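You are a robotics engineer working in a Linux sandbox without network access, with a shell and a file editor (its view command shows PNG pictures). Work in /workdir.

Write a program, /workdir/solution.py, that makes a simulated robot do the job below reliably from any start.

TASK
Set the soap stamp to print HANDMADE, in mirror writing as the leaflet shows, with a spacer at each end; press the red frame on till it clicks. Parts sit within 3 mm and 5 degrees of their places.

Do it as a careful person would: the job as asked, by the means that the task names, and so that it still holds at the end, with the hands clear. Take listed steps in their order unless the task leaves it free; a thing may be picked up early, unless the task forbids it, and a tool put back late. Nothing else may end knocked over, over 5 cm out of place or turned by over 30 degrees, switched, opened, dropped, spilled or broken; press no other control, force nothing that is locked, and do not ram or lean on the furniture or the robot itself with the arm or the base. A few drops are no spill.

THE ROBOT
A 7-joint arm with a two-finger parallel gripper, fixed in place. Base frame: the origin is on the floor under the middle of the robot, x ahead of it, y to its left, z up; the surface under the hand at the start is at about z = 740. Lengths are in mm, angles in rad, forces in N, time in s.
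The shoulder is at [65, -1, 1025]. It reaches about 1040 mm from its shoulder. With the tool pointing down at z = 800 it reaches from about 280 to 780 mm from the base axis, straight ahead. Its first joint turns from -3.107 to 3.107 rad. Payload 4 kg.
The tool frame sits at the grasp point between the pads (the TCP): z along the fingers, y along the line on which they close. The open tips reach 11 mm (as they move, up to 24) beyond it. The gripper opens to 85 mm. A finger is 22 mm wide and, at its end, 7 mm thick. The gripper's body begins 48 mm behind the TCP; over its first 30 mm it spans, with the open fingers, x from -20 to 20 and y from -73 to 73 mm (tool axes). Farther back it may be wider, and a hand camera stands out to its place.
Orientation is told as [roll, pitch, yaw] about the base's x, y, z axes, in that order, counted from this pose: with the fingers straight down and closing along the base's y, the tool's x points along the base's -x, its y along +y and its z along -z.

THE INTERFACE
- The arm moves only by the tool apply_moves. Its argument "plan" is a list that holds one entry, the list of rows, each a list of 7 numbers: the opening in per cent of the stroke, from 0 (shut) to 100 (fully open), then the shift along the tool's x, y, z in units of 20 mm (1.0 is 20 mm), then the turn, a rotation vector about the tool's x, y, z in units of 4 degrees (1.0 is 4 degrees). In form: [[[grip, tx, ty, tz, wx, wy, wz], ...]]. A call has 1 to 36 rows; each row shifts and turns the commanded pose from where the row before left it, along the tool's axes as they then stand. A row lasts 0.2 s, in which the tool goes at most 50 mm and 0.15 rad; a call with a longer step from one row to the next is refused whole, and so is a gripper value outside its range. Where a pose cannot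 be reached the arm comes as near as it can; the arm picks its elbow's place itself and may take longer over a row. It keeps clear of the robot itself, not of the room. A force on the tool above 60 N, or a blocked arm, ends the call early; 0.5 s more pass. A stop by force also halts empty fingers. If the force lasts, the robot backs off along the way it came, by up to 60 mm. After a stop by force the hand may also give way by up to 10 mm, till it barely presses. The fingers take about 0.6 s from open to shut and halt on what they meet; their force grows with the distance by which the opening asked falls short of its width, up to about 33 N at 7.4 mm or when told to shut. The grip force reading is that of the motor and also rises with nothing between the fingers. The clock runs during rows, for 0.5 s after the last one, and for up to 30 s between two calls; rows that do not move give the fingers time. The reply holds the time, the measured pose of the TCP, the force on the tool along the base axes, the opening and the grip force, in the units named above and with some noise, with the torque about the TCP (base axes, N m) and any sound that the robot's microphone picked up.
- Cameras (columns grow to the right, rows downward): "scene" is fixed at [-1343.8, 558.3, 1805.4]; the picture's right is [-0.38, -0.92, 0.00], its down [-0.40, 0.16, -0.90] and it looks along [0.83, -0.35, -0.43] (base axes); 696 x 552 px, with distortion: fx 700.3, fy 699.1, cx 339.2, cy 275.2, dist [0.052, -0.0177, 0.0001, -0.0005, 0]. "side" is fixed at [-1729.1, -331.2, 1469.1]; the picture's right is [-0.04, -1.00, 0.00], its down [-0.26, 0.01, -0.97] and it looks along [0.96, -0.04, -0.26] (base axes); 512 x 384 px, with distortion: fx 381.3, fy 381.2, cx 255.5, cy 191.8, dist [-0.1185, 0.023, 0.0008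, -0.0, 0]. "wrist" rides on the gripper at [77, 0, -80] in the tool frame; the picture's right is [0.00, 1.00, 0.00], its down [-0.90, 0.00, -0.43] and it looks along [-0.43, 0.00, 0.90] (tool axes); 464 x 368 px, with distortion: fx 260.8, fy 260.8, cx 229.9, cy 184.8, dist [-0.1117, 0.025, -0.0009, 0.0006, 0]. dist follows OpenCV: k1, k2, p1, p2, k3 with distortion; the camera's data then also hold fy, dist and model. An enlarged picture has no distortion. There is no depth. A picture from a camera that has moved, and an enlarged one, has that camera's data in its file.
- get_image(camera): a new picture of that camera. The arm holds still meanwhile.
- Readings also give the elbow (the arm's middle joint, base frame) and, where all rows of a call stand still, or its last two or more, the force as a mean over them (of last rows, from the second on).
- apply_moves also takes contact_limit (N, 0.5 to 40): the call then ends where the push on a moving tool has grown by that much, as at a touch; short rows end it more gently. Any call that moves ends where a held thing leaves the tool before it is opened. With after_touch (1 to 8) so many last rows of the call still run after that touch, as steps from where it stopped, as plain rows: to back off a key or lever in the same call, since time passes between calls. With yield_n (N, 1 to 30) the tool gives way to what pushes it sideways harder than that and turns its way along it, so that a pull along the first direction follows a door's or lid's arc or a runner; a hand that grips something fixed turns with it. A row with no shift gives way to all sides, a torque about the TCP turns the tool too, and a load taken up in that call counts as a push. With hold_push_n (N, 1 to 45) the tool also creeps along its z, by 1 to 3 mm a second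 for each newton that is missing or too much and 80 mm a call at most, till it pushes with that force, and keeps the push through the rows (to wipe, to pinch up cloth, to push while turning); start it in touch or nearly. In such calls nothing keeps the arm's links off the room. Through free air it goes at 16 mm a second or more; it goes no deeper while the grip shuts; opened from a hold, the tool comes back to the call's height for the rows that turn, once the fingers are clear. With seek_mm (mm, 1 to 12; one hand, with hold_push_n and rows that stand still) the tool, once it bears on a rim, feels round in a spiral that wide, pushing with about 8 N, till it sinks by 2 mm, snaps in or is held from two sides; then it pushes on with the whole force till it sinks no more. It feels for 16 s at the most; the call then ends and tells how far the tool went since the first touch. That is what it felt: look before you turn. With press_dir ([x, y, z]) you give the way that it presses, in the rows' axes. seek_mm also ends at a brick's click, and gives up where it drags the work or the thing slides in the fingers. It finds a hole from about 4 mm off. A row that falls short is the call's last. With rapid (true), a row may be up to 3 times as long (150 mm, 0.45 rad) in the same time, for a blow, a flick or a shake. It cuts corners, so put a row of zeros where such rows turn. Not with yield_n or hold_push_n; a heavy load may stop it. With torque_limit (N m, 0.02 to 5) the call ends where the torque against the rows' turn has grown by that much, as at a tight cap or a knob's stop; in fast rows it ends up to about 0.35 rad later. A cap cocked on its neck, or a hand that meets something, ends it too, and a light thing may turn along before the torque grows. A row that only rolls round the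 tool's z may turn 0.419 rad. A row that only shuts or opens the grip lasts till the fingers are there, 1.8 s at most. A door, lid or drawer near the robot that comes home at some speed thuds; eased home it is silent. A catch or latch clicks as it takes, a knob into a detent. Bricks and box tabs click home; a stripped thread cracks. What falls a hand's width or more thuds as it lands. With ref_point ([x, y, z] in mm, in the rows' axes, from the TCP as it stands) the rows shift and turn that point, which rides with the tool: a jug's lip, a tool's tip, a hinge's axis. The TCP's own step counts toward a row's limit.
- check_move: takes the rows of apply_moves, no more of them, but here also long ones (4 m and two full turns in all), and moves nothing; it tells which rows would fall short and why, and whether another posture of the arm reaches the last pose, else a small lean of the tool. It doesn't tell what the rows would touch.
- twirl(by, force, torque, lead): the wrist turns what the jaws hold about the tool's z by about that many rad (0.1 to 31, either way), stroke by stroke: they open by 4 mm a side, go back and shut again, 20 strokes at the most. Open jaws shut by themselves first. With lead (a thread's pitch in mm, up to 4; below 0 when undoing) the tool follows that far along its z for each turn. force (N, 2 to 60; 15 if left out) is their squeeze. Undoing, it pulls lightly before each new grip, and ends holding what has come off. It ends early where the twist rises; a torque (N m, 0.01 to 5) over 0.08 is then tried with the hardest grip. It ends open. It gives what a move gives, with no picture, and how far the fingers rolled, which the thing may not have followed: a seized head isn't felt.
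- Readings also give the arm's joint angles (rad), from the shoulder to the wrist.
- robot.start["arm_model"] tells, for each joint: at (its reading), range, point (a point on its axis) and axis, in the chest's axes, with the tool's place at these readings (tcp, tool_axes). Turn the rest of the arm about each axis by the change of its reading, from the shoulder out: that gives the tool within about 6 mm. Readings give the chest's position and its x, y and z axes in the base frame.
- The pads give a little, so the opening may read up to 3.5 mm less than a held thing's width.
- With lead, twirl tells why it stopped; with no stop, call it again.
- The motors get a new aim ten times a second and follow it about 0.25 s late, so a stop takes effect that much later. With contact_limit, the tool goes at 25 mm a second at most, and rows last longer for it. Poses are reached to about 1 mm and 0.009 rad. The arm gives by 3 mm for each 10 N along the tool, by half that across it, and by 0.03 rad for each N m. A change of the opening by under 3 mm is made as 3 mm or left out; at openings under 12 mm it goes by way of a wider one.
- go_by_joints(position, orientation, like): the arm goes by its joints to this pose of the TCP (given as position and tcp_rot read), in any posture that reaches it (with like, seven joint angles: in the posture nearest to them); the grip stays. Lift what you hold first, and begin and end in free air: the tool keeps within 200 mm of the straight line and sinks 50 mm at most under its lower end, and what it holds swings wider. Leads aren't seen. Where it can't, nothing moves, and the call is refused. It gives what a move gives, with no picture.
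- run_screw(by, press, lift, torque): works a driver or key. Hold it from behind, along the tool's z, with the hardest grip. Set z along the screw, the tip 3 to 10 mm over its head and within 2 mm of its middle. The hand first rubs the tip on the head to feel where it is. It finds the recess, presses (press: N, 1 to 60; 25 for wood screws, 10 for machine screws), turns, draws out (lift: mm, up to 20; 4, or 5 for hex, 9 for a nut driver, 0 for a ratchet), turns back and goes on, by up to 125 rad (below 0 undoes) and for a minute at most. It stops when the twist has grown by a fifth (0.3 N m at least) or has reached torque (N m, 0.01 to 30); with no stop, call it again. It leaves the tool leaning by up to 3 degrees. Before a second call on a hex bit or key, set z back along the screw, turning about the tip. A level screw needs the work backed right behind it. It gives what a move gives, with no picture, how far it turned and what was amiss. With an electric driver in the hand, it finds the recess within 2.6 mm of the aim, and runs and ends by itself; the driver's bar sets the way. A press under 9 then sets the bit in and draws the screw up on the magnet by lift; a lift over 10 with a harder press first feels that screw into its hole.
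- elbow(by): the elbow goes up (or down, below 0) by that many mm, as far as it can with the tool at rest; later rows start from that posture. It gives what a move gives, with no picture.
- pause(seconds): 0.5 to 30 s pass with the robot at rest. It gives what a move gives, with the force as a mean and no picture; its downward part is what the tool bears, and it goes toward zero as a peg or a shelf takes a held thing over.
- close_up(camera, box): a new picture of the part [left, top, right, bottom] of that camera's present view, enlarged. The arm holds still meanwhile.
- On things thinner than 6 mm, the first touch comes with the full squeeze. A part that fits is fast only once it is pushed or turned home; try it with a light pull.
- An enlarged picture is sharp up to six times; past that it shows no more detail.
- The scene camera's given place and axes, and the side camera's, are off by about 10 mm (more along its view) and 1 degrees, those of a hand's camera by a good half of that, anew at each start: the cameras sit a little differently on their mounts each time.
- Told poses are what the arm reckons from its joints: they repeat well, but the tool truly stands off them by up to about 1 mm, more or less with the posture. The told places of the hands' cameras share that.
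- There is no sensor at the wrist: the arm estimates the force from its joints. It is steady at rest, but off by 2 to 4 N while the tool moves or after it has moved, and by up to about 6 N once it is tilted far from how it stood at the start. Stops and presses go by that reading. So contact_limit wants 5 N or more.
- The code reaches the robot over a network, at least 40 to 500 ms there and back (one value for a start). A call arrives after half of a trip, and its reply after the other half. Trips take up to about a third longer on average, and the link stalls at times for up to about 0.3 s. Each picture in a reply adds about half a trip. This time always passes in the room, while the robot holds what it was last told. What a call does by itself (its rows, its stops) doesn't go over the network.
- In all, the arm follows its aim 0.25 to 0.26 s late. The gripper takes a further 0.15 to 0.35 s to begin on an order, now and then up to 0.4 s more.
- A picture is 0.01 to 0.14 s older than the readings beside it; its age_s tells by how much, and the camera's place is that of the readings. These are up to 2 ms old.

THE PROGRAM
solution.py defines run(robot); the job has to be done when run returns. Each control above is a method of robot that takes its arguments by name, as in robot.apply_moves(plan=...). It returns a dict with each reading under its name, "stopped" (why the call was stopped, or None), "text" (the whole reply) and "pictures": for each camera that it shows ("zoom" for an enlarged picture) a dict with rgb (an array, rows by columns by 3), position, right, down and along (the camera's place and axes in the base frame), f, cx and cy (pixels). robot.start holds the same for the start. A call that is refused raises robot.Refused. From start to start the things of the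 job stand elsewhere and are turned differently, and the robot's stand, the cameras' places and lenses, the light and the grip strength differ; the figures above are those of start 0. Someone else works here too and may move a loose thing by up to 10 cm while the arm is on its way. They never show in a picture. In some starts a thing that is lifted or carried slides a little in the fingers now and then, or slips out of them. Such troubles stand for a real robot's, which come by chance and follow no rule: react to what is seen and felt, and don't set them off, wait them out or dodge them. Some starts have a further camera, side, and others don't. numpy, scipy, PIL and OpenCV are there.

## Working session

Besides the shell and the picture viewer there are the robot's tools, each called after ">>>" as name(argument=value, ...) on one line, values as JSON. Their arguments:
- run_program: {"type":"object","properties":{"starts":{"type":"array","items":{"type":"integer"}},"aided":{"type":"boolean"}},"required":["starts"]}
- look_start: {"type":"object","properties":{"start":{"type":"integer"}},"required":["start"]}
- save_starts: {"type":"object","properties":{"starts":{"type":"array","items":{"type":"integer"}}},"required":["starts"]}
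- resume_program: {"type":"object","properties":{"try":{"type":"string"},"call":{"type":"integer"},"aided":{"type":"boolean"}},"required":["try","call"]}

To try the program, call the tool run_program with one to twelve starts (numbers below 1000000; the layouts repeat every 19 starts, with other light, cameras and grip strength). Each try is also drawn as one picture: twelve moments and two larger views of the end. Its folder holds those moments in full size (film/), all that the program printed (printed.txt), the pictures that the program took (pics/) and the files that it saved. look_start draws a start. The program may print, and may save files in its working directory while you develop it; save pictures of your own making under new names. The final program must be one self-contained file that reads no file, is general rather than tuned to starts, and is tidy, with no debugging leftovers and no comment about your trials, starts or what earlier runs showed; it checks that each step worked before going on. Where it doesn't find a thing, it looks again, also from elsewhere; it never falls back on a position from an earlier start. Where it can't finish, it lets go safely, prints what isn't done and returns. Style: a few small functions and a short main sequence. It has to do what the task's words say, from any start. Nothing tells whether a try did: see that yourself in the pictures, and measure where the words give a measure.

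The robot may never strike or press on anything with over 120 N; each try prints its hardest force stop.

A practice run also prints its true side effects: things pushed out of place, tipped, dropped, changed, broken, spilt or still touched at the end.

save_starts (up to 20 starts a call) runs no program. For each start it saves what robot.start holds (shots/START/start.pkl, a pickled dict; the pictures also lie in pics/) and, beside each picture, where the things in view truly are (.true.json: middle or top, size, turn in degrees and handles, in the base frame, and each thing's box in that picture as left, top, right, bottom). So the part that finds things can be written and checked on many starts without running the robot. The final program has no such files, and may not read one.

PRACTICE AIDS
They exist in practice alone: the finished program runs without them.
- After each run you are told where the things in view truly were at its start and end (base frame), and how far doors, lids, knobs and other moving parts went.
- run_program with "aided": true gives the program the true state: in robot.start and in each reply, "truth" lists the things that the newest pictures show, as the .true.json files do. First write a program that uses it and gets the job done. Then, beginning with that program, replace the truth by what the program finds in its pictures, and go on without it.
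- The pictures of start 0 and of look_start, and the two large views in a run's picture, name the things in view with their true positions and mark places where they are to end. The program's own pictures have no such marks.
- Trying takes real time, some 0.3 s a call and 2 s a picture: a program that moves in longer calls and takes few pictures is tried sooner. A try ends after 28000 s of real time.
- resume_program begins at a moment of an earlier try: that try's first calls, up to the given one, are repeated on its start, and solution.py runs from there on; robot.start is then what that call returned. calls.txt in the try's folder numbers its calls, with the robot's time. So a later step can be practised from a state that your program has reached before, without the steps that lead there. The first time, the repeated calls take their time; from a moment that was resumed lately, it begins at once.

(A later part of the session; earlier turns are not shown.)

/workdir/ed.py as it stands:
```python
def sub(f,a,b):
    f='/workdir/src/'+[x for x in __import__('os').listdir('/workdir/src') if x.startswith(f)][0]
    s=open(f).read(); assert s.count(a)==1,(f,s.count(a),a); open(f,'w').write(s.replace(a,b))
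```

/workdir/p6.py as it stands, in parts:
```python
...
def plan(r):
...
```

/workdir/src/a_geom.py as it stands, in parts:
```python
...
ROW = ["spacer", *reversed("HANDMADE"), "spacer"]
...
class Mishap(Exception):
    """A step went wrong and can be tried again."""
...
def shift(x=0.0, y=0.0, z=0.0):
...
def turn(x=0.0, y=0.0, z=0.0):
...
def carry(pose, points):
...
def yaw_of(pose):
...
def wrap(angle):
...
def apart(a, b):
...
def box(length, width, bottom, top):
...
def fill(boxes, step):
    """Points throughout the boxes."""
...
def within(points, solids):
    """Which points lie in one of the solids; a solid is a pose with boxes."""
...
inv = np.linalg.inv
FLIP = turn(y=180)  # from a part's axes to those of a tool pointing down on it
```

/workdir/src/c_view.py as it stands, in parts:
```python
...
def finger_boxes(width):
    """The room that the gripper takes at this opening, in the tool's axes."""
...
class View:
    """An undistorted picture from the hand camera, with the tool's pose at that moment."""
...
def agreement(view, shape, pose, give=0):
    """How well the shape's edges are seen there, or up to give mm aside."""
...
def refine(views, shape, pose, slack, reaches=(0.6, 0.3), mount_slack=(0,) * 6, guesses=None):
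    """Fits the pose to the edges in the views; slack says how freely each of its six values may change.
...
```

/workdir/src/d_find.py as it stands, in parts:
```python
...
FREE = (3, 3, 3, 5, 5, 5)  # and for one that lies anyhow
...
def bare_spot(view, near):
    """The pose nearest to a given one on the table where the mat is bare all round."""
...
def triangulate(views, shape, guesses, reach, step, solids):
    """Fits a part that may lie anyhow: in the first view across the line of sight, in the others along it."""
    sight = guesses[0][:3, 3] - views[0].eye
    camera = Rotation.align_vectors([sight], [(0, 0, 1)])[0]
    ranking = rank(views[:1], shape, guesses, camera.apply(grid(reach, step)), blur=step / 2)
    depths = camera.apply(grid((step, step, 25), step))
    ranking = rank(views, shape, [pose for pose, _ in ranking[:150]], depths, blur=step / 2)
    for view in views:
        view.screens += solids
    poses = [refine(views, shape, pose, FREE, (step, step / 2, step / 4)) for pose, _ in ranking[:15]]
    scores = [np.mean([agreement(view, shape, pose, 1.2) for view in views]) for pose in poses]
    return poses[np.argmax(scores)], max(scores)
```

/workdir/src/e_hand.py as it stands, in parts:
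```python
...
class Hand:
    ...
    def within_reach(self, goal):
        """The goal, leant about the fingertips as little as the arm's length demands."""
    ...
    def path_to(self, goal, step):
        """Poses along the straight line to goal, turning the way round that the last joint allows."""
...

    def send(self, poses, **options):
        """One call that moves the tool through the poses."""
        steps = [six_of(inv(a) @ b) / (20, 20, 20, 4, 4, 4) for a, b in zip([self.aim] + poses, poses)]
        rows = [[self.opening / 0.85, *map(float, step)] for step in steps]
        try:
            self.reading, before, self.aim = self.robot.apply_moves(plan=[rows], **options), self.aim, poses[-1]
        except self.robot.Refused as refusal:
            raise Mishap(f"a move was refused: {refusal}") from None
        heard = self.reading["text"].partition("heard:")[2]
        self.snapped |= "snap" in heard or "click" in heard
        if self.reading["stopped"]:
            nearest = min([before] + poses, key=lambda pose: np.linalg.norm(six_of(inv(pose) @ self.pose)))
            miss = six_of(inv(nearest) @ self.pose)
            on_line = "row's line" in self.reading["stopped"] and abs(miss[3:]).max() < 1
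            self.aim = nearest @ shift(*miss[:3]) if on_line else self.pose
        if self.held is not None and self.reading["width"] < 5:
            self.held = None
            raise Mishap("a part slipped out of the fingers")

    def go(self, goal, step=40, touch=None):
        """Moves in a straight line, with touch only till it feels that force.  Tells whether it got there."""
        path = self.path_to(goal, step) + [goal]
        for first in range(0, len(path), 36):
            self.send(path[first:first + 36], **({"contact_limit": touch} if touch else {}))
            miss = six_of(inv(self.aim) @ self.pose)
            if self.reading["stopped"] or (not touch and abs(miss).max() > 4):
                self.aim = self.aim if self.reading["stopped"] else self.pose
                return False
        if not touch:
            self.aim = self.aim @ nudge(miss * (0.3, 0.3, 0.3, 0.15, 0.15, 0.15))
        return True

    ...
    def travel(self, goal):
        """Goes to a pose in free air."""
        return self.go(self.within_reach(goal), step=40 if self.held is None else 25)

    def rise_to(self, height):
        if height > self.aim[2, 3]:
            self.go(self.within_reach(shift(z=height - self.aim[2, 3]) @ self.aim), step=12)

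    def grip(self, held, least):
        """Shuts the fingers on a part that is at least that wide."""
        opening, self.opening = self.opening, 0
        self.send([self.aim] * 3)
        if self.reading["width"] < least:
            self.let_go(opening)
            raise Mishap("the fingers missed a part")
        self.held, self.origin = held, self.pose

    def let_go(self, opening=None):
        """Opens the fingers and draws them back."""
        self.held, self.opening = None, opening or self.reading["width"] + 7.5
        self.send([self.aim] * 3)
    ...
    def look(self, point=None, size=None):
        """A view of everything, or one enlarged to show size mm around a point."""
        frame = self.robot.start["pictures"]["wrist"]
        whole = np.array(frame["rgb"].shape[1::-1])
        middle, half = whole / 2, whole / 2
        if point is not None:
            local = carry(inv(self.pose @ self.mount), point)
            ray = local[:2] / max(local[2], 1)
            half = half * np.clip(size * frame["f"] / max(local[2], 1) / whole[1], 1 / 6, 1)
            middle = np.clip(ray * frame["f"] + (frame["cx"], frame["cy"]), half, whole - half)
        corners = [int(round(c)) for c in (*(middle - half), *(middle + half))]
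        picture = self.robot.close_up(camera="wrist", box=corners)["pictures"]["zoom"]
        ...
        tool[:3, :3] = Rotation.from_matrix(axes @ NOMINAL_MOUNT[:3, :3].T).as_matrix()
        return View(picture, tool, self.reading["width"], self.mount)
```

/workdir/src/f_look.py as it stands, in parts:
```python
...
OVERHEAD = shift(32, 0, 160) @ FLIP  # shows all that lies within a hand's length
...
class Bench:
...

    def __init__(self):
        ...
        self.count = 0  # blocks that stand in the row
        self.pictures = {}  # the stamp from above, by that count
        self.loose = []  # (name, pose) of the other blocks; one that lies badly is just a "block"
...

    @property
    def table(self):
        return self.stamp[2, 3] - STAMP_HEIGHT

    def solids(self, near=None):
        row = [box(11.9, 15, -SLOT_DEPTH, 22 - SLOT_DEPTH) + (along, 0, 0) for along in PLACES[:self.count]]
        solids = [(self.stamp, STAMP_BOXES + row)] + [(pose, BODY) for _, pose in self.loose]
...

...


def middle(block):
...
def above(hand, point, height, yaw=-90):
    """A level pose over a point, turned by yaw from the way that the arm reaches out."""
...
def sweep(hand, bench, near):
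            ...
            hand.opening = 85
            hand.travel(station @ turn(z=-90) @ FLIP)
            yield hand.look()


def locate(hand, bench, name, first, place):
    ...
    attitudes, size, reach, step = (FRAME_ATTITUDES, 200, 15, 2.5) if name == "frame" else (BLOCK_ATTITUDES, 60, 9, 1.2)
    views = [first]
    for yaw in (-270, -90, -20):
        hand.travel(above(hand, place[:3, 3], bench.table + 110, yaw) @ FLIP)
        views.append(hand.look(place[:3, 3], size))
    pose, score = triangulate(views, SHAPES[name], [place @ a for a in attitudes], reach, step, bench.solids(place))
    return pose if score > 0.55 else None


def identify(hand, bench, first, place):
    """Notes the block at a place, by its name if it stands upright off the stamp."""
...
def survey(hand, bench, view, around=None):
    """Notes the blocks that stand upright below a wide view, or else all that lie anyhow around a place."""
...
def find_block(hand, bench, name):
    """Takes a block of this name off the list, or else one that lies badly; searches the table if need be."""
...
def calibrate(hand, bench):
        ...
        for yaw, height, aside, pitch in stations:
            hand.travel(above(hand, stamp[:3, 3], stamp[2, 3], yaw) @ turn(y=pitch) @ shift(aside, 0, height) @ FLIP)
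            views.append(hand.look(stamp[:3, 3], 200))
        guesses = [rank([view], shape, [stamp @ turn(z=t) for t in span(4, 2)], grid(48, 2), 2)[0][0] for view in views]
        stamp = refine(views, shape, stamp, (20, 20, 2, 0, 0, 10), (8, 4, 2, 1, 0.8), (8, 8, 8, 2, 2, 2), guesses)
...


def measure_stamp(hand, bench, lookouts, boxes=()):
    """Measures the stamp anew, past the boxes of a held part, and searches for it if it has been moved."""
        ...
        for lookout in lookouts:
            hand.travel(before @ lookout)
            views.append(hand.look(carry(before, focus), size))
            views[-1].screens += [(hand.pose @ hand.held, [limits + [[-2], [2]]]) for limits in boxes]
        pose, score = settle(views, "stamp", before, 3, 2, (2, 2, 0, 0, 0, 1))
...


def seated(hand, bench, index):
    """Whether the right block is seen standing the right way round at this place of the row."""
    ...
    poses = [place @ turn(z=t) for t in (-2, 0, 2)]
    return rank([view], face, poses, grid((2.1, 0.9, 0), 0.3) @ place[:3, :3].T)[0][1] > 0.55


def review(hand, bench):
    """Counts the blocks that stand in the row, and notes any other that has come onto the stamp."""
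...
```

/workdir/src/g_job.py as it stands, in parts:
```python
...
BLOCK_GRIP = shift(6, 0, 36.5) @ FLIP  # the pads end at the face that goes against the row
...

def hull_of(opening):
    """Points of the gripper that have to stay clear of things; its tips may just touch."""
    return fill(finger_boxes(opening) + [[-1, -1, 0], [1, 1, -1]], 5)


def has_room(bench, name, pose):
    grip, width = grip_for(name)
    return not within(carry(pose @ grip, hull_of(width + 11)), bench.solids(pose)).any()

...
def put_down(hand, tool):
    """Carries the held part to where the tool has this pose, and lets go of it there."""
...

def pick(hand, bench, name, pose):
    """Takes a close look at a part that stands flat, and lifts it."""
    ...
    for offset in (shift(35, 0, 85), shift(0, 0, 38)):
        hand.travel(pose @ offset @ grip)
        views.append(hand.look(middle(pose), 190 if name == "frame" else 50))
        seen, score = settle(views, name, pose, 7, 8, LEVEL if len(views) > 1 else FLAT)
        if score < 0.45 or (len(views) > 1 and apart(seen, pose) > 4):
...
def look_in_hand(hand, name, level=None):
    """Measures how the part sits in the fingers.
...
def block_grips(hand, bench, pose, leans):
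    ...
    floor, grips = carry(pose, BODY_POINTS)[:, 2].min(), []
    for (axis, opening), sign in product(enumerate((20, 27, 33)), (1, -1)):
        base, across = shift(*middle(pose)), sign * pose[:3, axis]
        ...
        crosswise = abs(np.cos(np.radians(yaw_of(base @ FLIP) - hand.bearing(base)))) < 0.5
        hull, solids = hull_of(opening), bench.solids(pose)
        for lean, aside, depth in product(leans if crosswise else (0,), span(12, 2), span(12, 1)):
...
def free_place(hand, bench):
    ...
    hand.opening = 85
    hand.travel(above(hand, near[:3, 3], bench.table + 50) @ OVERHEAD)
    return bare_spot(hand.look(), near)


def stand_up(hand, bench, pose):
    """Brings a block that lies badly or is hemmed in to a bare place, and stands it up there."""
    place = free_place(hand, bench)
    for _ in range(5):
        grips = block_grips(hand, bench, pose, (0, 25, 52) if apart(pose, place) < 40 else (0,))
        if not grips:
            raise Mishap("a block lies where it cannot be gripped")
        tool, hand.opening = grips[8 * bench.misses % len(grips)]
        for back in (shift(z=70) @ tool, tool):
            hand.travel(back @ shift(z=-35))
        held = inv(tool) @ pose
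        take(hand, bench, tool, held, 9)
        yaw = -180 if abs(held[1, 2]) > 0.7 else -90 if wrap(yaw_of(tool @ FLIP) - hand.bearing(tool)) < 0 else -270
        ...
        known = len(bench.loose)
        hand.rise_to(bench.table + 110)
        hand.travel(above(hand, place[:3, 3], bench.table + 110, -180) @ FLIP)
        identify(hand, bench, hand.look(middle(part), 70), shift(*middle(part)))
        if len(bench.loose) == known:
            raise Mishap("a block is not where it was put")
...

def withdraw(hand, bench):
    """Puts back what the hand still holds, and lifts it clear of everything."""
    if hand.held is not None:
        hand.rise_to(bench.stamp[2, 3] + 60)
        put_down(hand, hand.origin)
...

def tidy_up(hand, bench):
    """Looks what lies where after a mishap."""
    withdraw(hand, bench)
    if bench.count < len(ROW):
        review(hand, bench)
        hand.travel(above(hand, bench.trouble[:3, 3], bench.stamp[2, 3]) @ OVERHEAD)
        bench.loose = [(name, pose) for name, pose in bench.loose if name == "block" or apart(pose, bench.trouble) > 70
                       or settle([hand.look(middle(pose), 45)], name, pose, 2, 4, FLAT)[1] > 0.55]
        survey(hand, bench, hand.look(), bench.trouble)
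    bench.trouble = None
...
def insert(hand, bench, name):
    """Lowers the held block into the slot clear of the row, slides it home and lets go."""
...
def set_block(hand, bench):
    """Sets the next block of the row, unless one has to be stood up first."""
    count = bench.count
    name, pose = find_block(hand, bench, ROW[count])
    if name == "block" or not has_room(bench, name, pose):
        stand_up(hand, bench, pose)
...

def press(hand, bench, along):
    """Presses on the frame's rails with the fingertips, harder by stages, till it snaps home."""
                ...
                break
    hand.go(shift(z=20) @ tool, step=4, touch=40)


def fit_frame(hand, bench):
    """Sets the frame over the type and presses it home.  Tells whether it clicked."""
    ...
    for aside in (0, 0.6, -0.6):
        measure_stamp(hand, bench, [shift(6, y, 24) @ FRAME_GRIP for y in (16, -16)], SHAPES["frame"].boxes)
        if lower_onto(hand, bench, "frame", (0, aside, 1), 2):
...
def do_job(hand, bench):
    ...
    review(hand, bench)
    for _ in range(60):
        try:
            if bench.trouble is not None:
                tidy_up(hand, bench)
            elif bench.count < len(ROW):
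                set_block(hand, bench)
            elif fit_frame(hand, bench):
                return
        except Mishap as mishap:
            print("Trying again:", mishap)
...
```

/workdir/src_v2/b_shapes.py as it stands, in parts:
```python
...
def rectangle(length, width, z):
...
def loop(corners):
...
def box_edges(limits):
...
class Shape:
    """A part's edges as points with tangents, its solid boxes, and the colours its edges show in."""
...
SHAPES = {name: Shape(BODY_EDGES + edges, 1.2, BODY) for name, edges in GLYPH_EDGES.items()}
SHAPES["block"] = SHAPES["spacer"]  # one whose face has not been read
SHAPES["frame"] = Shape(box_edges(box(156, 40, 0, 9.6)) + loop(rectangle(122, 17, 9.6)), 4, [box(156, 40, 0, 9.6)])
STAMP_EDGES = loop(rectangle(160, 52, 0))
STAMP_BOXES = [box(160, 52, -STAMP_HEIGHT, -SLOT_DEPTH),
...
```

```bash
cd /workdir; python3 - <<'E'
from ed import sub
import re
sub('b','''SHAPES["frame"] = Shape(box_edges(box(156, 40, 0, 9.6)) + loop(rectangle(122, 17, 9.6)), 4, [box(156, 40, 0, 9.6)])
''','''FRAME_BOXES = [*(box(156, 11.5, 0, 9.6) + (0, y, 0) for y in (-14.25, 14.25)),
               *(box(17, 40, 0, 9.6) + (x, 0, 0) for x in (-69.5, 69.5))]
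SHAPES["frame"] = Shape(box_edges(box(156, 40, 0, 9.6)) + loop(rectangle(122, 17, 9.6)), 4, FRAME_BOXES)
''')
sub('d','''    poses = [refine(views, shape, pose, FREE, (step, step / 2, step / 4)) for pose, _ in ranking[:15]]
    scores = [np.mean([agreement(view, shape, pose, 1.2) for view in views]) for pose in poses]
    return poses[np.argmax(scores)], max(scores)
''','''    poses = [pose for pose, _ in ranking if not within(carry(pose, np.mean(shape.boxes, axis=1)), solids).any()]
    poses = [refine(views, shape, pose, FREE, (step, step / 2, step / 4)) for pose in poses[:15]]
    fits = [(pose, np.mean([agreement(view, shape, pose, 1.2) for view in views])) for pose in poses]
    return max(fits, key=lambda fit: fit[1], default=(None, 0))
''')
sub('e','''        """Goes to a pose in free air."""
        return self.go(self.within_reach(goal), step=40 if self.held is None else 25)

    def rise_to(self, height):
        if height > self.aim[2, 3]:
            self.go(self.within_reach(shift(z=height - self.aim[2, 3]) @ self.aim), step=12)
''','''        """Goes to a pose in free air."""
        if not self.go(self.within_reach(goal)):
            raise Mishap("the hand did not get where it should")

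    def rise_to(self, height):
        for _ in range(2):
            if height < self.aim[2, 3] or self.go(self.within_reach(shift(z=height - self.aim[2, 3]) @ self.aim), 12):
                return

    def unwind(self):
        """Takes up the arm's first posture again if the wrist has flipped over or the elbow has swung out."""
        start, joints = self.robot.start, self.reading["joint angles"]
        if joints[5] < 0 or abs(joints[2]) > 1.5:
            self.rise_to(start["position"][2])
            self.go(shift(*start["position"] - self.aim[:3, 3]) @ self.aim)
            self.call(self.robot.go_by_joints, position=start["position"], orientation=start["tcp_rot"],
                      like=start["joint angles"])
            self.aim = self.pose
''')
sub('e','''    def go(self, goal, step=40, touch=None):
        """Moves in a straight line, with touch only till it feels that force.  Tells whether it got there."""
        path = self.path_to(goal, step) + [goal]
''','''    def go(self, goal, step=None, touch=None):
        """Moves in a straight line, with touch only till it feels that force.  Tells whether it got there."""
        path = self.path_to(goal, step or (40 if self.held is None else 25)) + [goal]
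''')
sub('e','''        try:
            self.reading, before, self.aim = self.robot.apply_moves(plan=[rows], **options), self.aim, poses[-1]
        except self.robot.Refused as refusal:
            raise Mishap(f"a move was refused: {refusal}") from None
''','''        self.call(self.robot.apply_moves, plan=[rows], **options)
        before, self.aim = self.aim, poses[-1]
''')
sub('e','''    def send(self''','''    def call(self, control, **arguments):
        try:
            self.reading = control(**arguments)
        except self.robot.Refused as refusal:
            raise Mishap(f"a move was refused: {refusal}") from None

    def send(self''')
sub('e','''        return View(picture, tool, self.reading["width"], self.mount)
''','''        return View(picture, tool, self.reading["width"], self.mount)

    def look_from(self, station, point=None, size=None):
        self.go(self.within_reach(station))
        return self.look(point, size)
''')
sub('f','''            hand.travel(station @ turn(z=-90) @ FLIP)
            yield hand.look()
''','''            yield hand.look_from(station @ turn(z=-90) @ FLIP)
''')
sub('f','''    views = [first]
    for yaw in (-270, -90, -20):
        hand.travel(above(hand, place[:3, 3], bench.table + 110, yaw) @ FLIP)
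        views.append(hand.look(place[:3, 3], size))
''','''    stations = [above(hand, place[:3, 3], bench.table + 110, yaw) @ FLIP for yaw in (-270, -90, -20)]
    views = [first] + [hand.look_from(station, place[:3, 3], size) for station in stations]
''')
sub('f','''            hand.travel(above(hand, stamp[:3, 3], stamp[2, 3], yaw) @ turn(y=pitch) @ shift(aside, 0, height) @ FLIP)
            views.append(hand.look(stamp[:3, 3], 200))
''','''            station = above(hand, stamp[:3, 3], stamp[2, 3], yaw) @ turn(y=pitch) @ shift(aside, 0, height) @ FLIP
            views.append(hand.look_from(station, stamp[:3, 3], 200))
''')
sub('f','''            hand.travel(before @ lookout)
            views.append(hand.look(carry(before, focus), size))
''','''            views.append(hand.look_from(before @ lookout, carry(before, focus), size))
''')
sub('f','[0][1] > 0.55\n','[0][1] > 0.62\n')
sub('f','''        self.pictures = {}  # the stamp from above, by that count''','''        self.pictures = []  # the stamp's edges from above, for each count so far''')
s=open('src/f_look.py').read(); a=s.index('def review')
s=s[:a]+'''def count_row(hand, bench):
    """How many blocks still stand in the row.  Its end is checked, and all of it once it is full."""
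    if bench.count == len(ROW):
        return next((k for k in range(bench.count) if not seated(hand, bench, k)), bench.count)
    return next((k + 1 for k in reversed(range(bench.count)) if seated(hand, bench, k)), 0)


def find_strays(hand, bench, view):
    """Notes blocks where the stamp's edges differ from when the row was last this long.  Tells if there are any."""
    points, colours, _ = view.plan(bench.stamp @ shift(z=6), 100, 0.5)
    points, edges = points[120:-120], np.hypot(*np.gradient(colours.mean(2)))[120:-120]
    if len(bench.pictures) == bench.count:
        bench.pictures.append(edges)
    pair = edges, bench.pictures[bench.count]
    novelty = np.maximum(*(a - 1.5 * cv2.dilate(b, np.ones((5, 5))) for a, b in (pair, pair[::-1])))
    change, places = cv2.GaussianBlur(np.float32(novelty > 0.012), (0, 0), 14), []
    while change.max() > 0.08 and len(places) < 3:
        row, column = np.unravel_index(change.argmax(), change.shape)
        places.append(shift(*points[row, column]))
        cv2.circle(change, (int(column), int(row)), 44, 0, -1)
    known = len(bench.loose)
    for close, place in [(hand.look_from(view.tool, place[:3, 3], 70), place) for place in places]:
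        identify(hand, bench, close, place)
    return len(bench.loose) > known


def review(hand, bench):
    """Checks the row, and notes any block that lies on the stamp without being part of it."""
    hand.opening, bench.loose = 85, [(name, pose) for name, pose in bench.loose if name != "block"]
    view = measure_stamp(hand, bench, [OVERHEAD])
    standing = count_row(hand, bench)
    if not find_strays(hand, bench, view) and standing < bench.count:
        bench.count, bench.pictures = standing, bench.pictures[:standing + 1]
        find_strays(hand, bench, view)
'''
open('src/f_look.py','w').write(s)
sub('g','''def hull_of(opening):
    """Points of the gripper that have to stay clear of things; its tips may just touch."""
    return fill(finger_boxes(opening) + [[-1, -1, 0], [1, 1, -1]], 5)
''','''def hull_of(*openings):
    """Points of the gripper that have to stay clear of other things; its tips may just touch."""
    return np.concatenate([fill(finger_boxes(opening) + [[-2, -1, 0], [2, 1, -1]], 5) for opening in openings])
''')
sub('g','hull_of(width + 11))','hull_of(width, width + 11))')
sub('g','''        hand.travel(pose @ offset @ grip)
        views.append(hand.look(middle(pose), 190 if name == "frame" else 50))
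''','''        hand.travel(pose @ offset @ grip)
        views.append(hand.look(middle(pose), 190 if name == "frame" else 50))
''')
sub('g','''    for (axis, opening), sign in product(enumerate((20, 27, 33)), (1, -1)):''','''    for (axis, (width, opening)), sign in product(enumerate([(12, 20), (15, 27), (22, 33)]), (1, -1)):''')
sub('g','hull, solids = hull_of(opening), bench','hull, solids = hull_of(width, opening), bench')
sub('g','''    hand.travel(above(hand, near[:3, 3], bench.table + 50) @ OVERHEAD)
    return bare_spot(hand.look(), near)
''','''    return bare_spot(hand.look_from(above(hand, near[:3, 3], bench.table + 50) @ OVERHEAD), near)


def approach(hand, tool):
    """Brings the fingers before a grip at any lean.  The hand turns first, since leaning it could flip the wrist."""
    before = tool @ shift(z=-35)
    hand.travel(shift(*before[:3, 3] + (0, 0, 70)) @ turn(z=yaw_of(tool @ FLIP)) @ FLIP)
    hand.travel(shift(z=70) @ before)
    hand.travel(before)
''')
sub('g','''        for back in (shift(z=70) @ tool, tool):
            hand.travel(back @ shift(z=-35))
        held = inv(tool) @ pose
''','''        approach(hand, tool)
        held = inv(tool) @ pose
''')
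sub('g','''    for back in (shift(z=70) @ tool, tool):
        hand.travel(back @ shift(z=-35))
    held = inv(rail''','''    approach(hand, tool)
    held = inv(rail''')
sub('g','''        hand.rise_to(bench.table + 110)
        hand.travel(above(hand, place[:3, 3], bench.table + 110, -180) @ FLIP)
        identify(hand, bench, hand.look(middle(part), 70), shift(*middle(part)))
''','''        withdraw(hand, bench)
        close = hand.look_from(above(hand, place[:3, 3], bench.table + 110, -180) @ FLIP, middle(part), 70)
        identify(hand, bench, close, shift(*middle(part)))
''')
s=open('src/g_job.py').read()
a=s.index('def withdraw'); b=s.index('def tidy_up'); w=s[a:b]; s=s[:a]+s[b:]
s=s.replace('def pick(',w.replace('+ 120)\n','+ 120)\n    hand.unwind()\n')+'def pick(')
open('src/g_job.py','w').write(s)
sub('g','''        hand.travel(above(hand, bench.trouble[:3, 3], bench.stamp[2, 3]) @ OVERHEAD)
        bench.loose =''','''        view = hand.look_from(above(hand, bench.trouble[:3, 3], bench.stamp[2, 3]) @ OVERHEAD)
        bench.loose =''')
sub('g','survey(hand, bench, hand.look(), bench.trouble)','survey(hand, bench, view, bench.trouble)')
sub('g','''    if bench.count < len(ROW):
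        review(hand, bench)
        view =''','''    if not bench.full:
        review(hand, bench)
        view =''')
sub('g','''        stand_up(hand, bench, pose)
        return
    pick(hand, bench, name, pose)
    insert(hand, bench, name)
    review(hand, bench)
    if bench.count <= count:
        raise Mishap(f"the {name} does not stand in its place")
''','''        stand_up(hand, bench, pose)
    else:
        pick(hand, bench, name, pose)
        insert(hand, bench, name)
    review(hand, bench)
''')
sub('g','''    count = bench.count
    name, pose = find_block(hand, bench, ROW[count])
''','''    name, pose = find_block(hand, bench, ROW[bench.count] if bench.count < len(ROW) else "block")
''')
sub('g','''def press(''','''def restore_spares(hand, bench):
    """Puts letters that are not needed back where they first stood, if they have been knocked away."""
    for name, pose in [entry for entry in bench.loose if entry[0] not in ROW]:
        home = bench.homes[name]
        if apart(pose, home) > 30 or abs(wrap(yaw_of(pose) - yaw_of(home))) > 20:
            bench.loose = [entry for entry in bench.loose if entry[0] != name]
            pick(hand, bench, name, pose)
            hand.travel(shift(z=45) @ home @ BLOCK_GRIP)
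            look_in_hand(hand, name)
            put_down(hand, home @ inv(hand.held))
            withdraw(hand, bench)


def press(''')
sub('g','''    hand.go(shift(z=20) @ tool, step=4, touch=40)
''','''    hand.rise_to(tool[2, 3] + 20)
''')
sub('g','SHAPES["frame"].boxes','FRAME_BOXES')
sub('g','''    for _ in range(60):
        try:
            if bench.trouble is not None:
                tidy_up(hand, bench)
            elif bench.count < len(ROW):
                set_block(hand, bench)
            elif fit_frame(hand, bench):
                return
''','''    for _ in range(50):
        try:
            if bench.trouble is not None:
                tidy_up(hand, bench)
            elif not bench.full:
                set_block(hand, bench)
            else:
                restore_spares(hand, bench)
                if fit_frame(hand, bench):
                    return
''')
sub('f','''    def solids(self''','''    @property
    def full(self):
        """Whether the row is set and checked, with no block left lying badly."""
        return len(self.pictures) > len(ROW) and all(name != "block" for name, _ in self.loose)

    def solids(self''')
E
sed -n '/^def set_block/,/^def press/p' src/g_job.py
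```

```text
def set_block(hand, bench):
    """Sets the next block of the row, unless one has to be stood up first."""
    name, pose = find_block(hand, bench, ROW[bench.count] if bench.count < len(ROW) else "block")
    if name == "block" or not has_room(bench, name, pose):
        stand_up(hand, bench, pose)
    else:
        pick(hand, bench, name, pose)
        insert(hand, bench, name)
    review(hand, bench)


def restore_spares(hand, bench):
    """Puts letters that are not needed back where they first stood, if they have been knocked away."""
    for name, pose in [entry for entry in bench.loose if entry[0] not in ROW]:
        home = bench.homes[name]
        if apart(pose, home) > 30 or abs(wrap(yaw_of(pose) - yaw_of(home))) > 20:
            bench.loose = [entry for entry in bench.loose if entry[0] != name]
            pick(hand, bench, name, pose)
            hand.travel(shift(z=45) @ home @ BLOCK_GRIP)
            look_in_hand(hand, name)
            put_down(hand, home @ inv(hand.held))
            withdraw(hand, bench)


def press(hand, bench, along):
```

```bash
cd /workdir && ls && wc -l src/*.py && cat src/a_geom.py src/b_shapes.py src/c_view.py
```

```text
__pycache__
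build.sh
ed.py
lib0.py
m1.py
m2.py
m3.py
m4.py
meas.py
mont.py
mounts.pkl
o1.py
o2.py
o3.py
o4.py
off.py
ov.py
p1.py
p2.py
p3.py
p4.py
p5.py
p6.py
p7.py
pics
res.py
rev.pkl
runs
shots
sm.sh
soak.py
soak.sh
solution.py
src
src_v1
src_v2
start0
t1.py
v
x.py
x1.npy
  112 src/a_geom.py
   73 src/b_shapes.py
  144 src/c_view.py
   94 src/d_find.py
  153 src/e_hand.py
  230 src/f_look.py
  314 src/g_job.py
   72 src/z_debug.py
 1192 total
"""Sets the soap stamp to print HANDMADE and locks the type with the red frame.

Poses are 4x4 matrices in mm and degrees.  A part's origin is the middle of its
underside (the stamp's: of its top), x runs along the row of type and y is a letter's up.
"""
from contextlib import suppress
from itertools import product

import cv2
import numpy as np
from scipy.optimize import least_squares
from scipy.spatial.transform import Rotation

ROW = ["spacer", *reversed("HANDMADE"), "spacer"]
PLACES = [-54.6 + 11.85 * k for k in range(9)] + [53.6]  # along the slot
STAMP_HEIGHT, SLOT_LENGTH, SLOT_DEPTH, TRAY_FLOOR = 24, 121.2, 10, 3.5


class Mishap(Exception):
    """A step went wrong and can be tried again."""


class Stuck(Exception):
    """The job cannot go on."""


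# ---------------------------------------------------------------- geometry

def shift(x=0.0, y=0.0, z=0.0):
    pose = np.eye(4)
    pose[:3, 3] = x, y, z
    return pose


def turn(x=0.0, y=0.0, z=0.0):
    pose = np.eye(4)
    pose[:3, :3] = Rotation.from_rotvec([x, y, z], degrees=True).as_matrix()
    return pose


def nudge(six):
    return shift(*six[:3]) @ turn(*six[3:])


def carry(pose, points):
    return np.asarray(points) @ pose[:3, :3].T + pose[:3, 3]


def six_of(pose):
    return np.r_[pose[:3, 3], Rotation.from_matrix(pose[:3, :3]).as_rotvec(degrees=True)]


def yaw_of(pose):
    return np.degrees(np.arctan2(pose[1, 0] - pose[0, 1], pose[0, 0] + pose[1, 1]))


def tilt_of(pose):
    return np.degrees(np.arccos(np.clip(pose[2, 2], -1, 1)))


def wrap(angle):
    return (angle + 180) % 360 - 180


def apart(a, b):
    return np.linalg.norm(a[:2, 3] - b[:2, 3])


def span(reach, step):
    return step * np.arange(-round(reach / step), round(reach / step) + 1)


def grid(reach, step):
    """Points round the origin, as far as reach along x and y, or along each axis if it has three values."""
    return np.array(list(product(*(span(r, step) for r in (reach if np.ndim(reach) else (reach, reach, 0))))))


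def box(length, width, bottom, top):
    return np.array([[-length / 2, -width / 2, bottom], [length / 2, width / 2, top]])


def fill(boxes, step):
    """Points throughout the boxes."""
    return np.array([point for low, high in boxes
                     for point in product(*(np.linspace(a, b, int((b - a) / step) + 2) for a, b in zip(low, high)))])


def within(points, solids):
    """Which points lie in one of the solids; a solid is a pose with boxes."""
    found = np.zeros(len(points), bool)
    for pose, boxes in solids:
        local = carry(inv(pose), points)
        for low, high in boxes:
            found |= ((local > low) & (local < high)).all(1)
    return found


def hidden(points, eye, solids):
    """Which points one of the solids screens from the eye."""
    found = np.zeros(len(points), bool)
    for pose, boxes in solids:
        local, rays = carry(inv(pose), points).T.copy(), pose[:3, :3].T @ (eye - points).T + 1e-9
        t = ((np.reshape(boxes, (-1, 2, 3)) + [[0.05], [-0.05]])[..., None] - local) / rays
        enters, leaves = t.min(1).max(1), t.max(1).min(1)
        found |= ((enters < leaves) & (leaves > 0)).any(0)
    return found


inv = np.linalg.inv
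FLIP = turn(y=180)  # from a part's axes to those of a tool pointing down on it


# ---------------------------------------------------------------- the parts

def rectangle(length, width, z):
    return np.array([[-1, -1, 0], [1, -1, 0], [1, 1, 0], [-1, 1, 0]]) * [length / 2, width / 2, 0] + [0, 0, z]


def loop(corners):
    return list(zip(corners, np.roll(corners, -1, axis=0)))


def box_edges(limits):
    low, high = (rectangle(*2 * limits[1, :2], z) for z in limits[:, 2])
    return loop(low) + loop(high) + list(zip(low, high))


class Shape:
    """A part's edges as points with tangents, its solid boxes, and the colours its edges show in."""

    def __init__(self, edges, step, boxes=(), colours=np.eye(3)):
        points, tangents = [], []
        for a, b in edges:
            length = np.linalg.norm(b - a)
            count = int(round(length / step))
            points += [a + (b - a) * (i + 0.5) / count for i in range(count)]
            tangents += [(b - a) / length] * count
        self.points, self.tangents = np.array(points), np.array(tangents)
        self.boxes, self.colours = boxes, np.float32(colours)


GLYPH_TOP = 24
GLYPH_STROKES = {  # centre lines in half widths and half heights, as read in print
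    "H": [[(-1, -1), (-1, 1)], [(1, -1), (1, 1)], [(-1, 0), (1, 0)]],
    "A": [[(-1, -1), (0, 1), (1, -1)], [(-0.6, -0.3), (0.6, -0.3)]],
    "N": [[(-1, -1), (-1, 1), (1, -1), (1, 1)]],
    "D": [[(-1, -1), (-1, 1), (0.3, 1), (1, 0.5), (1, -0.5), (0.3, -1), (-1, -1)]],
    "M": [[(-1, -1), (-1, 1), (0, -0.38), (1, 1), (1, -1)]],
    "E": [[(1, -1), (-1, -1), (-1, 1), (1, 1)], [(-1, 0), (0.33, 0)]],
    "T": [[(-1, 1), (1, 1)], [(0, 1), (0, -1)]],
    "L": [[(-1, 1), (-1, -1), (1, -1)]],
}


def glyph_picture(letter, yaw, size, scale):
    """The mirrored letter from above, white on black, x along the columns and y along the rows."""
    picture = np.zeros((size, size), np.uint8)
    for stroke in GLYPH_STROKES[letter]:
        line = np.multiply(stroke, (-3.8, 5.25)) @ turn(z=yaw)[:2, :2].T * scale + (size - 1) / 2
        cv2.polylines(picture, [np.int32(np.round(line * 16))], False, 255, round(1.9 * scale), shift=4)
    return picture


def glyph_edges(letter):
    contours, _ = cv2.findContours(glyph_picture(letter, 0, 801, 40), cv2.RETR_LIST, cv2.CHAIN_APPROX_NONE)
    outlines = [(cv2.approxPolyDP(c, 2, True)[:, 0] - 400) / 40 for c in contours]
    return [edge for o in outlines for edge in loop(np.c_[o, np.full(len(o), GLYPH_TOP)])]


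BODY = [box(11.8, 19.8, 0, 9.5), box(11.8, 15, 9.5, 21.5)]
BODY_EDGES = box_edges(BODY[0]) + box_edges(BODY[1])
GLYPH_EDGES = {"spacer": [], **{letter: glyph_edges(letter) for letter in GLYPH_STROKES}}
FACES = {name: Shape(loop(rectangle(11.8, 15, 21.5)) + edges, 0.8) for name, edges in GLYPH_EDGES.items()}
SHAPES = {name: Shape(BODY_EDGES + edges, 1.2, BODY) for name, edges in GLYPH_EDGES.items()}
SHAPES["block"] = SHAPES["spacer"]  # one whose face has not been read
FRAME_BOXES = [*(box(156, 11.5, 0, 9.6) + (0, y, 0) for y in (-14.25, 14.25)),
               *(box(17, 40, 0, 9.6) + (x, 0, 0) for x in (-69.5, 69.5))]
SHAPES["frame"] = Shape(box_edges(box(156, 40, 0, 9.6)) + loop(rectangle(122, 17, 9.6)), 4, FRAME_BOXES)
STAMP_EDGES = loop(rectangle(160, 52, 0))
STAMP_BOXES = [box(160, 52, -STAMP_HEIGHT, -SLOT_DEPTH),
               *(box(160, 15.7, -SLOT_DEPTH - 1, 0) + (0, y, 0) for y in (-18.15, 18.15)),
               *(box(19.4, 52, -SLOT_DEPTH - 1, 0) + (x, 0, 0) for x in (-70.3, 70.3))]
SHAPES["stamp"] = Shape(STAMP_EDGES + 2 * STAMP_EDGES[1::2], 4, STAMP_BOXES, [[1, -1, 0]])  # the ends count threefold


# ---------------------------------------------------------------- pictures

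NOMINAL_MOUNT = shift(77, 0, -80) @ turn(y=-25.474) @ turn(z=90)  # the hand camera in the tool's axes
TIP = 24.4  # how far the nearly shut fingers reach beyond the grasp point


def finger_boxes(width):
    """The room that the gripper takes at this opening, in the tool's axes."""
    tip = TIP - max(0, width - 25) ** 2 / 270
    parts = [(11, 0, 7.5, tip), (11, 4, 17, tip - 12), (12, 10, 30, tip - 38), (19, 6, 65, tip - 60)]
    return np.array([[[-x, y0, -70], [x, y1, z]] for x, near, far, z in parts
                     for y0, y1 in ((width / 2 + near, width / 2 + far), (-width / 2 - far, -width / 2 - near))])


class View:
    """An undistorted picture from the hand camera, with the tool's pose at that moment."""

    def __init__(self, picture, tool, width, mount):
        self.log = np.log(cv2.GaussianBlur(np.float32(picture["rgb"]), (0, 0), 0.8) + 8)
        self.lens = np.array([[picture["f"], 0, picture["cx"] - 0.5], [0, picture["f"], picture["cy"] - 0.5], [0, 0, 1]])
        self.tool, self.mount, self.screens = tool, mount, [(tool, finger_boxes(width))]

    @property
    def eye(self):
        return (self.tool @ self.mount)[:3, 3]

    def project(self, points):
        pixels = cv2.perspectiveTransform(points.reshape(1, -1, 3), self.lens @ inv(self.tool @ self.mount)[:3])
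        return pixels.reshape(*points.shape[:-1], 2) if points.size else points[..., :2]

    def scale(self, point):
        """Pixels to the mm at this point."""
        return self.lens[0, 0] / carry(inv(self.tool @ self.mount), point)[2]

    def shows(self, points):
        pixels = self.project(points)
        inside = ((pixels > 2) & (pixels < np.array(self.log.shape[1::-1]) - 3)).all(1)
        return inside & ~hidden(points, self.eye, self.screens)

    def outline(self, shape, pose):
        """The shape's visible edge points, with their pixels and the edges' normals in the picture."""
        placed = carry(pose, shape.points)
        keep = self.shows(placed) & ~hidden(placed, self.eye, [(pose, shape.boxes)])
        pixels = self.project(placed[keep])
        along = self.project(carry(pose, shape.points[keep] + 0.1 * shape.tangents[keep])) - pixels
        normals = along[:, ::-1] * (1, -1) / (np.linalg.norm(along, axis=1)[:, None] + 1e-9)
        return shape.points[keep], pixels, normals

    def plan(self, pose, reach, step):
        """Points on a grid in the pose's xy plane, the picture's colours there, and which of them it shows."""
        x, y = np.meshgrid(span(reach, step), span(reach, step))
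        points = carry(pose, np.dstack([x, y, 0 * x]))
        return points, sample(self.log, self.project(points)), self.shows(points.reshape(-1, 3)).reshape(x.shape)

    def erase(self, solids):
        """Paints over the solids in a cold colour like the mat's; what is red stays."""
        mask = np.zeros(self.log.shape[:2], np.uint8)
        for pose, boxes in solids:
            for limits in boxes:
                corners = self.project(carry(pose, fill([limits + [[-2], [2]]], 1000)))
                cv2.fillConvexPoly(mask, cv2.convexHull(np.int32(np.round(corners))), 1)
        self.log[(mask > 0) & (tint(self.log)[..., 0] < 0.45)] = 3, 4, 3

    def edge_field(self, colours, blur):
        """Edge strength, saturating at 1, as a vector at twice the angle of the edge's normal."""
        image = cv2.GaussianBlur(self.log, (0, 0), blur) @ colours.T
        down, right = np.gradient(image * blur, axis=(0, 1))
        energy = (right ** 2 + down ** 2).sum(2) + 0.02 ** 2
        return np.float32(np.dstack([(right ** 2 - down ** 2).sum(2) / energy, (2 * right * down).sum(2) / energy]))


def tint(colours):
    """Red and blue over green."""
    return colours[..., ::2] - colours[..., 1:2]


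def sample(image, pixels, border=cv2.BORDER_REPLICATE):
    return np.atleast_3d(cv2.remap(image, np.float32(pixels), None, cv2.INTER_LINEAR, borderMode=border))


def rank(views, shape, poses, offsets=((0, 0, 0),), blur=0.15):
    """Each pose, shifted by the offset at which its edges agree best with the views, and that score; best first."""
    fields = [view.edge_field(shape.colours, max(0.8, blur * view.scale(poses[0][:3, 3]))) for view in views]
    offsets, ranking = np.asarray(offsets), []
    for pose in poses:
        sums, count = np.zeros(len(offsets)), 0
        for view, field in zip(views, fields):
            points, _, normals = view.outline(shape, pose)
            if len(points):
                seen = sample(field, view.project(carry(pose, points) + offsets[:, None]), cv2.BORDER_CONSTANT)
                wanted = np.c_[normals[:, 0] ** 2 - normals[:, 1] ** 2, 2 * normals.prod(1)]
                sums += seen.reshape(len(offsets), -1) @ wanted.ravel()
            count += max(len(points), len(shape.points) / 4)
        ranking.append((shift(*offsets[sums.argmax()]) @ pose, sums.max() / count))
    return sorted(ranking, key=lambda entry: -entry[1])


def agreement(view, shape, pose, give=0):
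    """How well the shape's edges are seen there, or up to give mm aside."""
    return rank([view], shape, [pose], grid(give, 0.3))[0][1]


def trace(view, shape, pose, reach):
    """Visible points of the shape, the strongest edge within reach of each, and the edges' normals per mm."""
    points, pixels, normals = view.outline(shape, pose)
    if not len(points):
        return points, pixels, normals
    scale = view.scale(pose[:3, 3])
    steps = span(np.ceil(reach * scale + 1), 0.5)
    lines = pixels[:, None] + normals[:, None] * steps[:, None]
    sideways = normals[:, None, ::-1] * (1, -1)
    profiles = sum(sample(view.log, lines + k * sideways) for k in (-2, 0, 2)) @ shape.colours.T
    slope = np.linalg.norm(np.gradient(profiles, axis=1), axis=2)
    peak = np.clip(slope.argmax(1), 1, len(steps) - 2)
    before, top, after = (slope[np.arange(len(peak)), peak + k] for k in (-1, 0, 1))
    found = (top > before) & (top > after)
    offset = steps[peak] + 0.25 * (before - after) / np.minimum(before - 2 * top + after, -1e-9)
    return points[found], (pixels + normals * offset[:, None])[found], normals[found] / scale


def refine(views, shape, pose, slack, reaches=(0.6, 0.3), mount_slack=(0,) * 6, guesses=None):
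    """Fits the pose to the edges in the views; slack says how freely each of its six values may change.

    With mount_slack the camera's mount is fitted too, beginning with a guess of the pose for each view.
    """
    slack, mount = np.r_[slack, mount_slack], views[0].mount
    values, guesses = np.zeros(12), guesses or [pose] * len(views)

    def misfits(free):
        values[slack > 0] = free
        for view in views:
            view.mount = mount @ nudge(values[6:])
        fitted = pose @ nudge(values[:6])
        gaps = np.concatenate([((view.project(carry(fitted, points)) - pixels) * normals).sum(1)
                               for view, (points, pixels, normals) in zip(views, traces)])
        return np.r_[np.sign(gaps) * np.sqrt(np.log1p((3 * gaps / reach) ** 2)), free / slack[slack > 0]]

    for reach in reaches:
        traces = [trace(view, shape, guess, reach) for view, guess in zip(views, guesses)]
        misfits(least_squares(misfits, values[slack > 0], max_nfev=30).x)
        guesses = [pose @ nudge(values[:6])] * len(views)
    return guesses[0]
```

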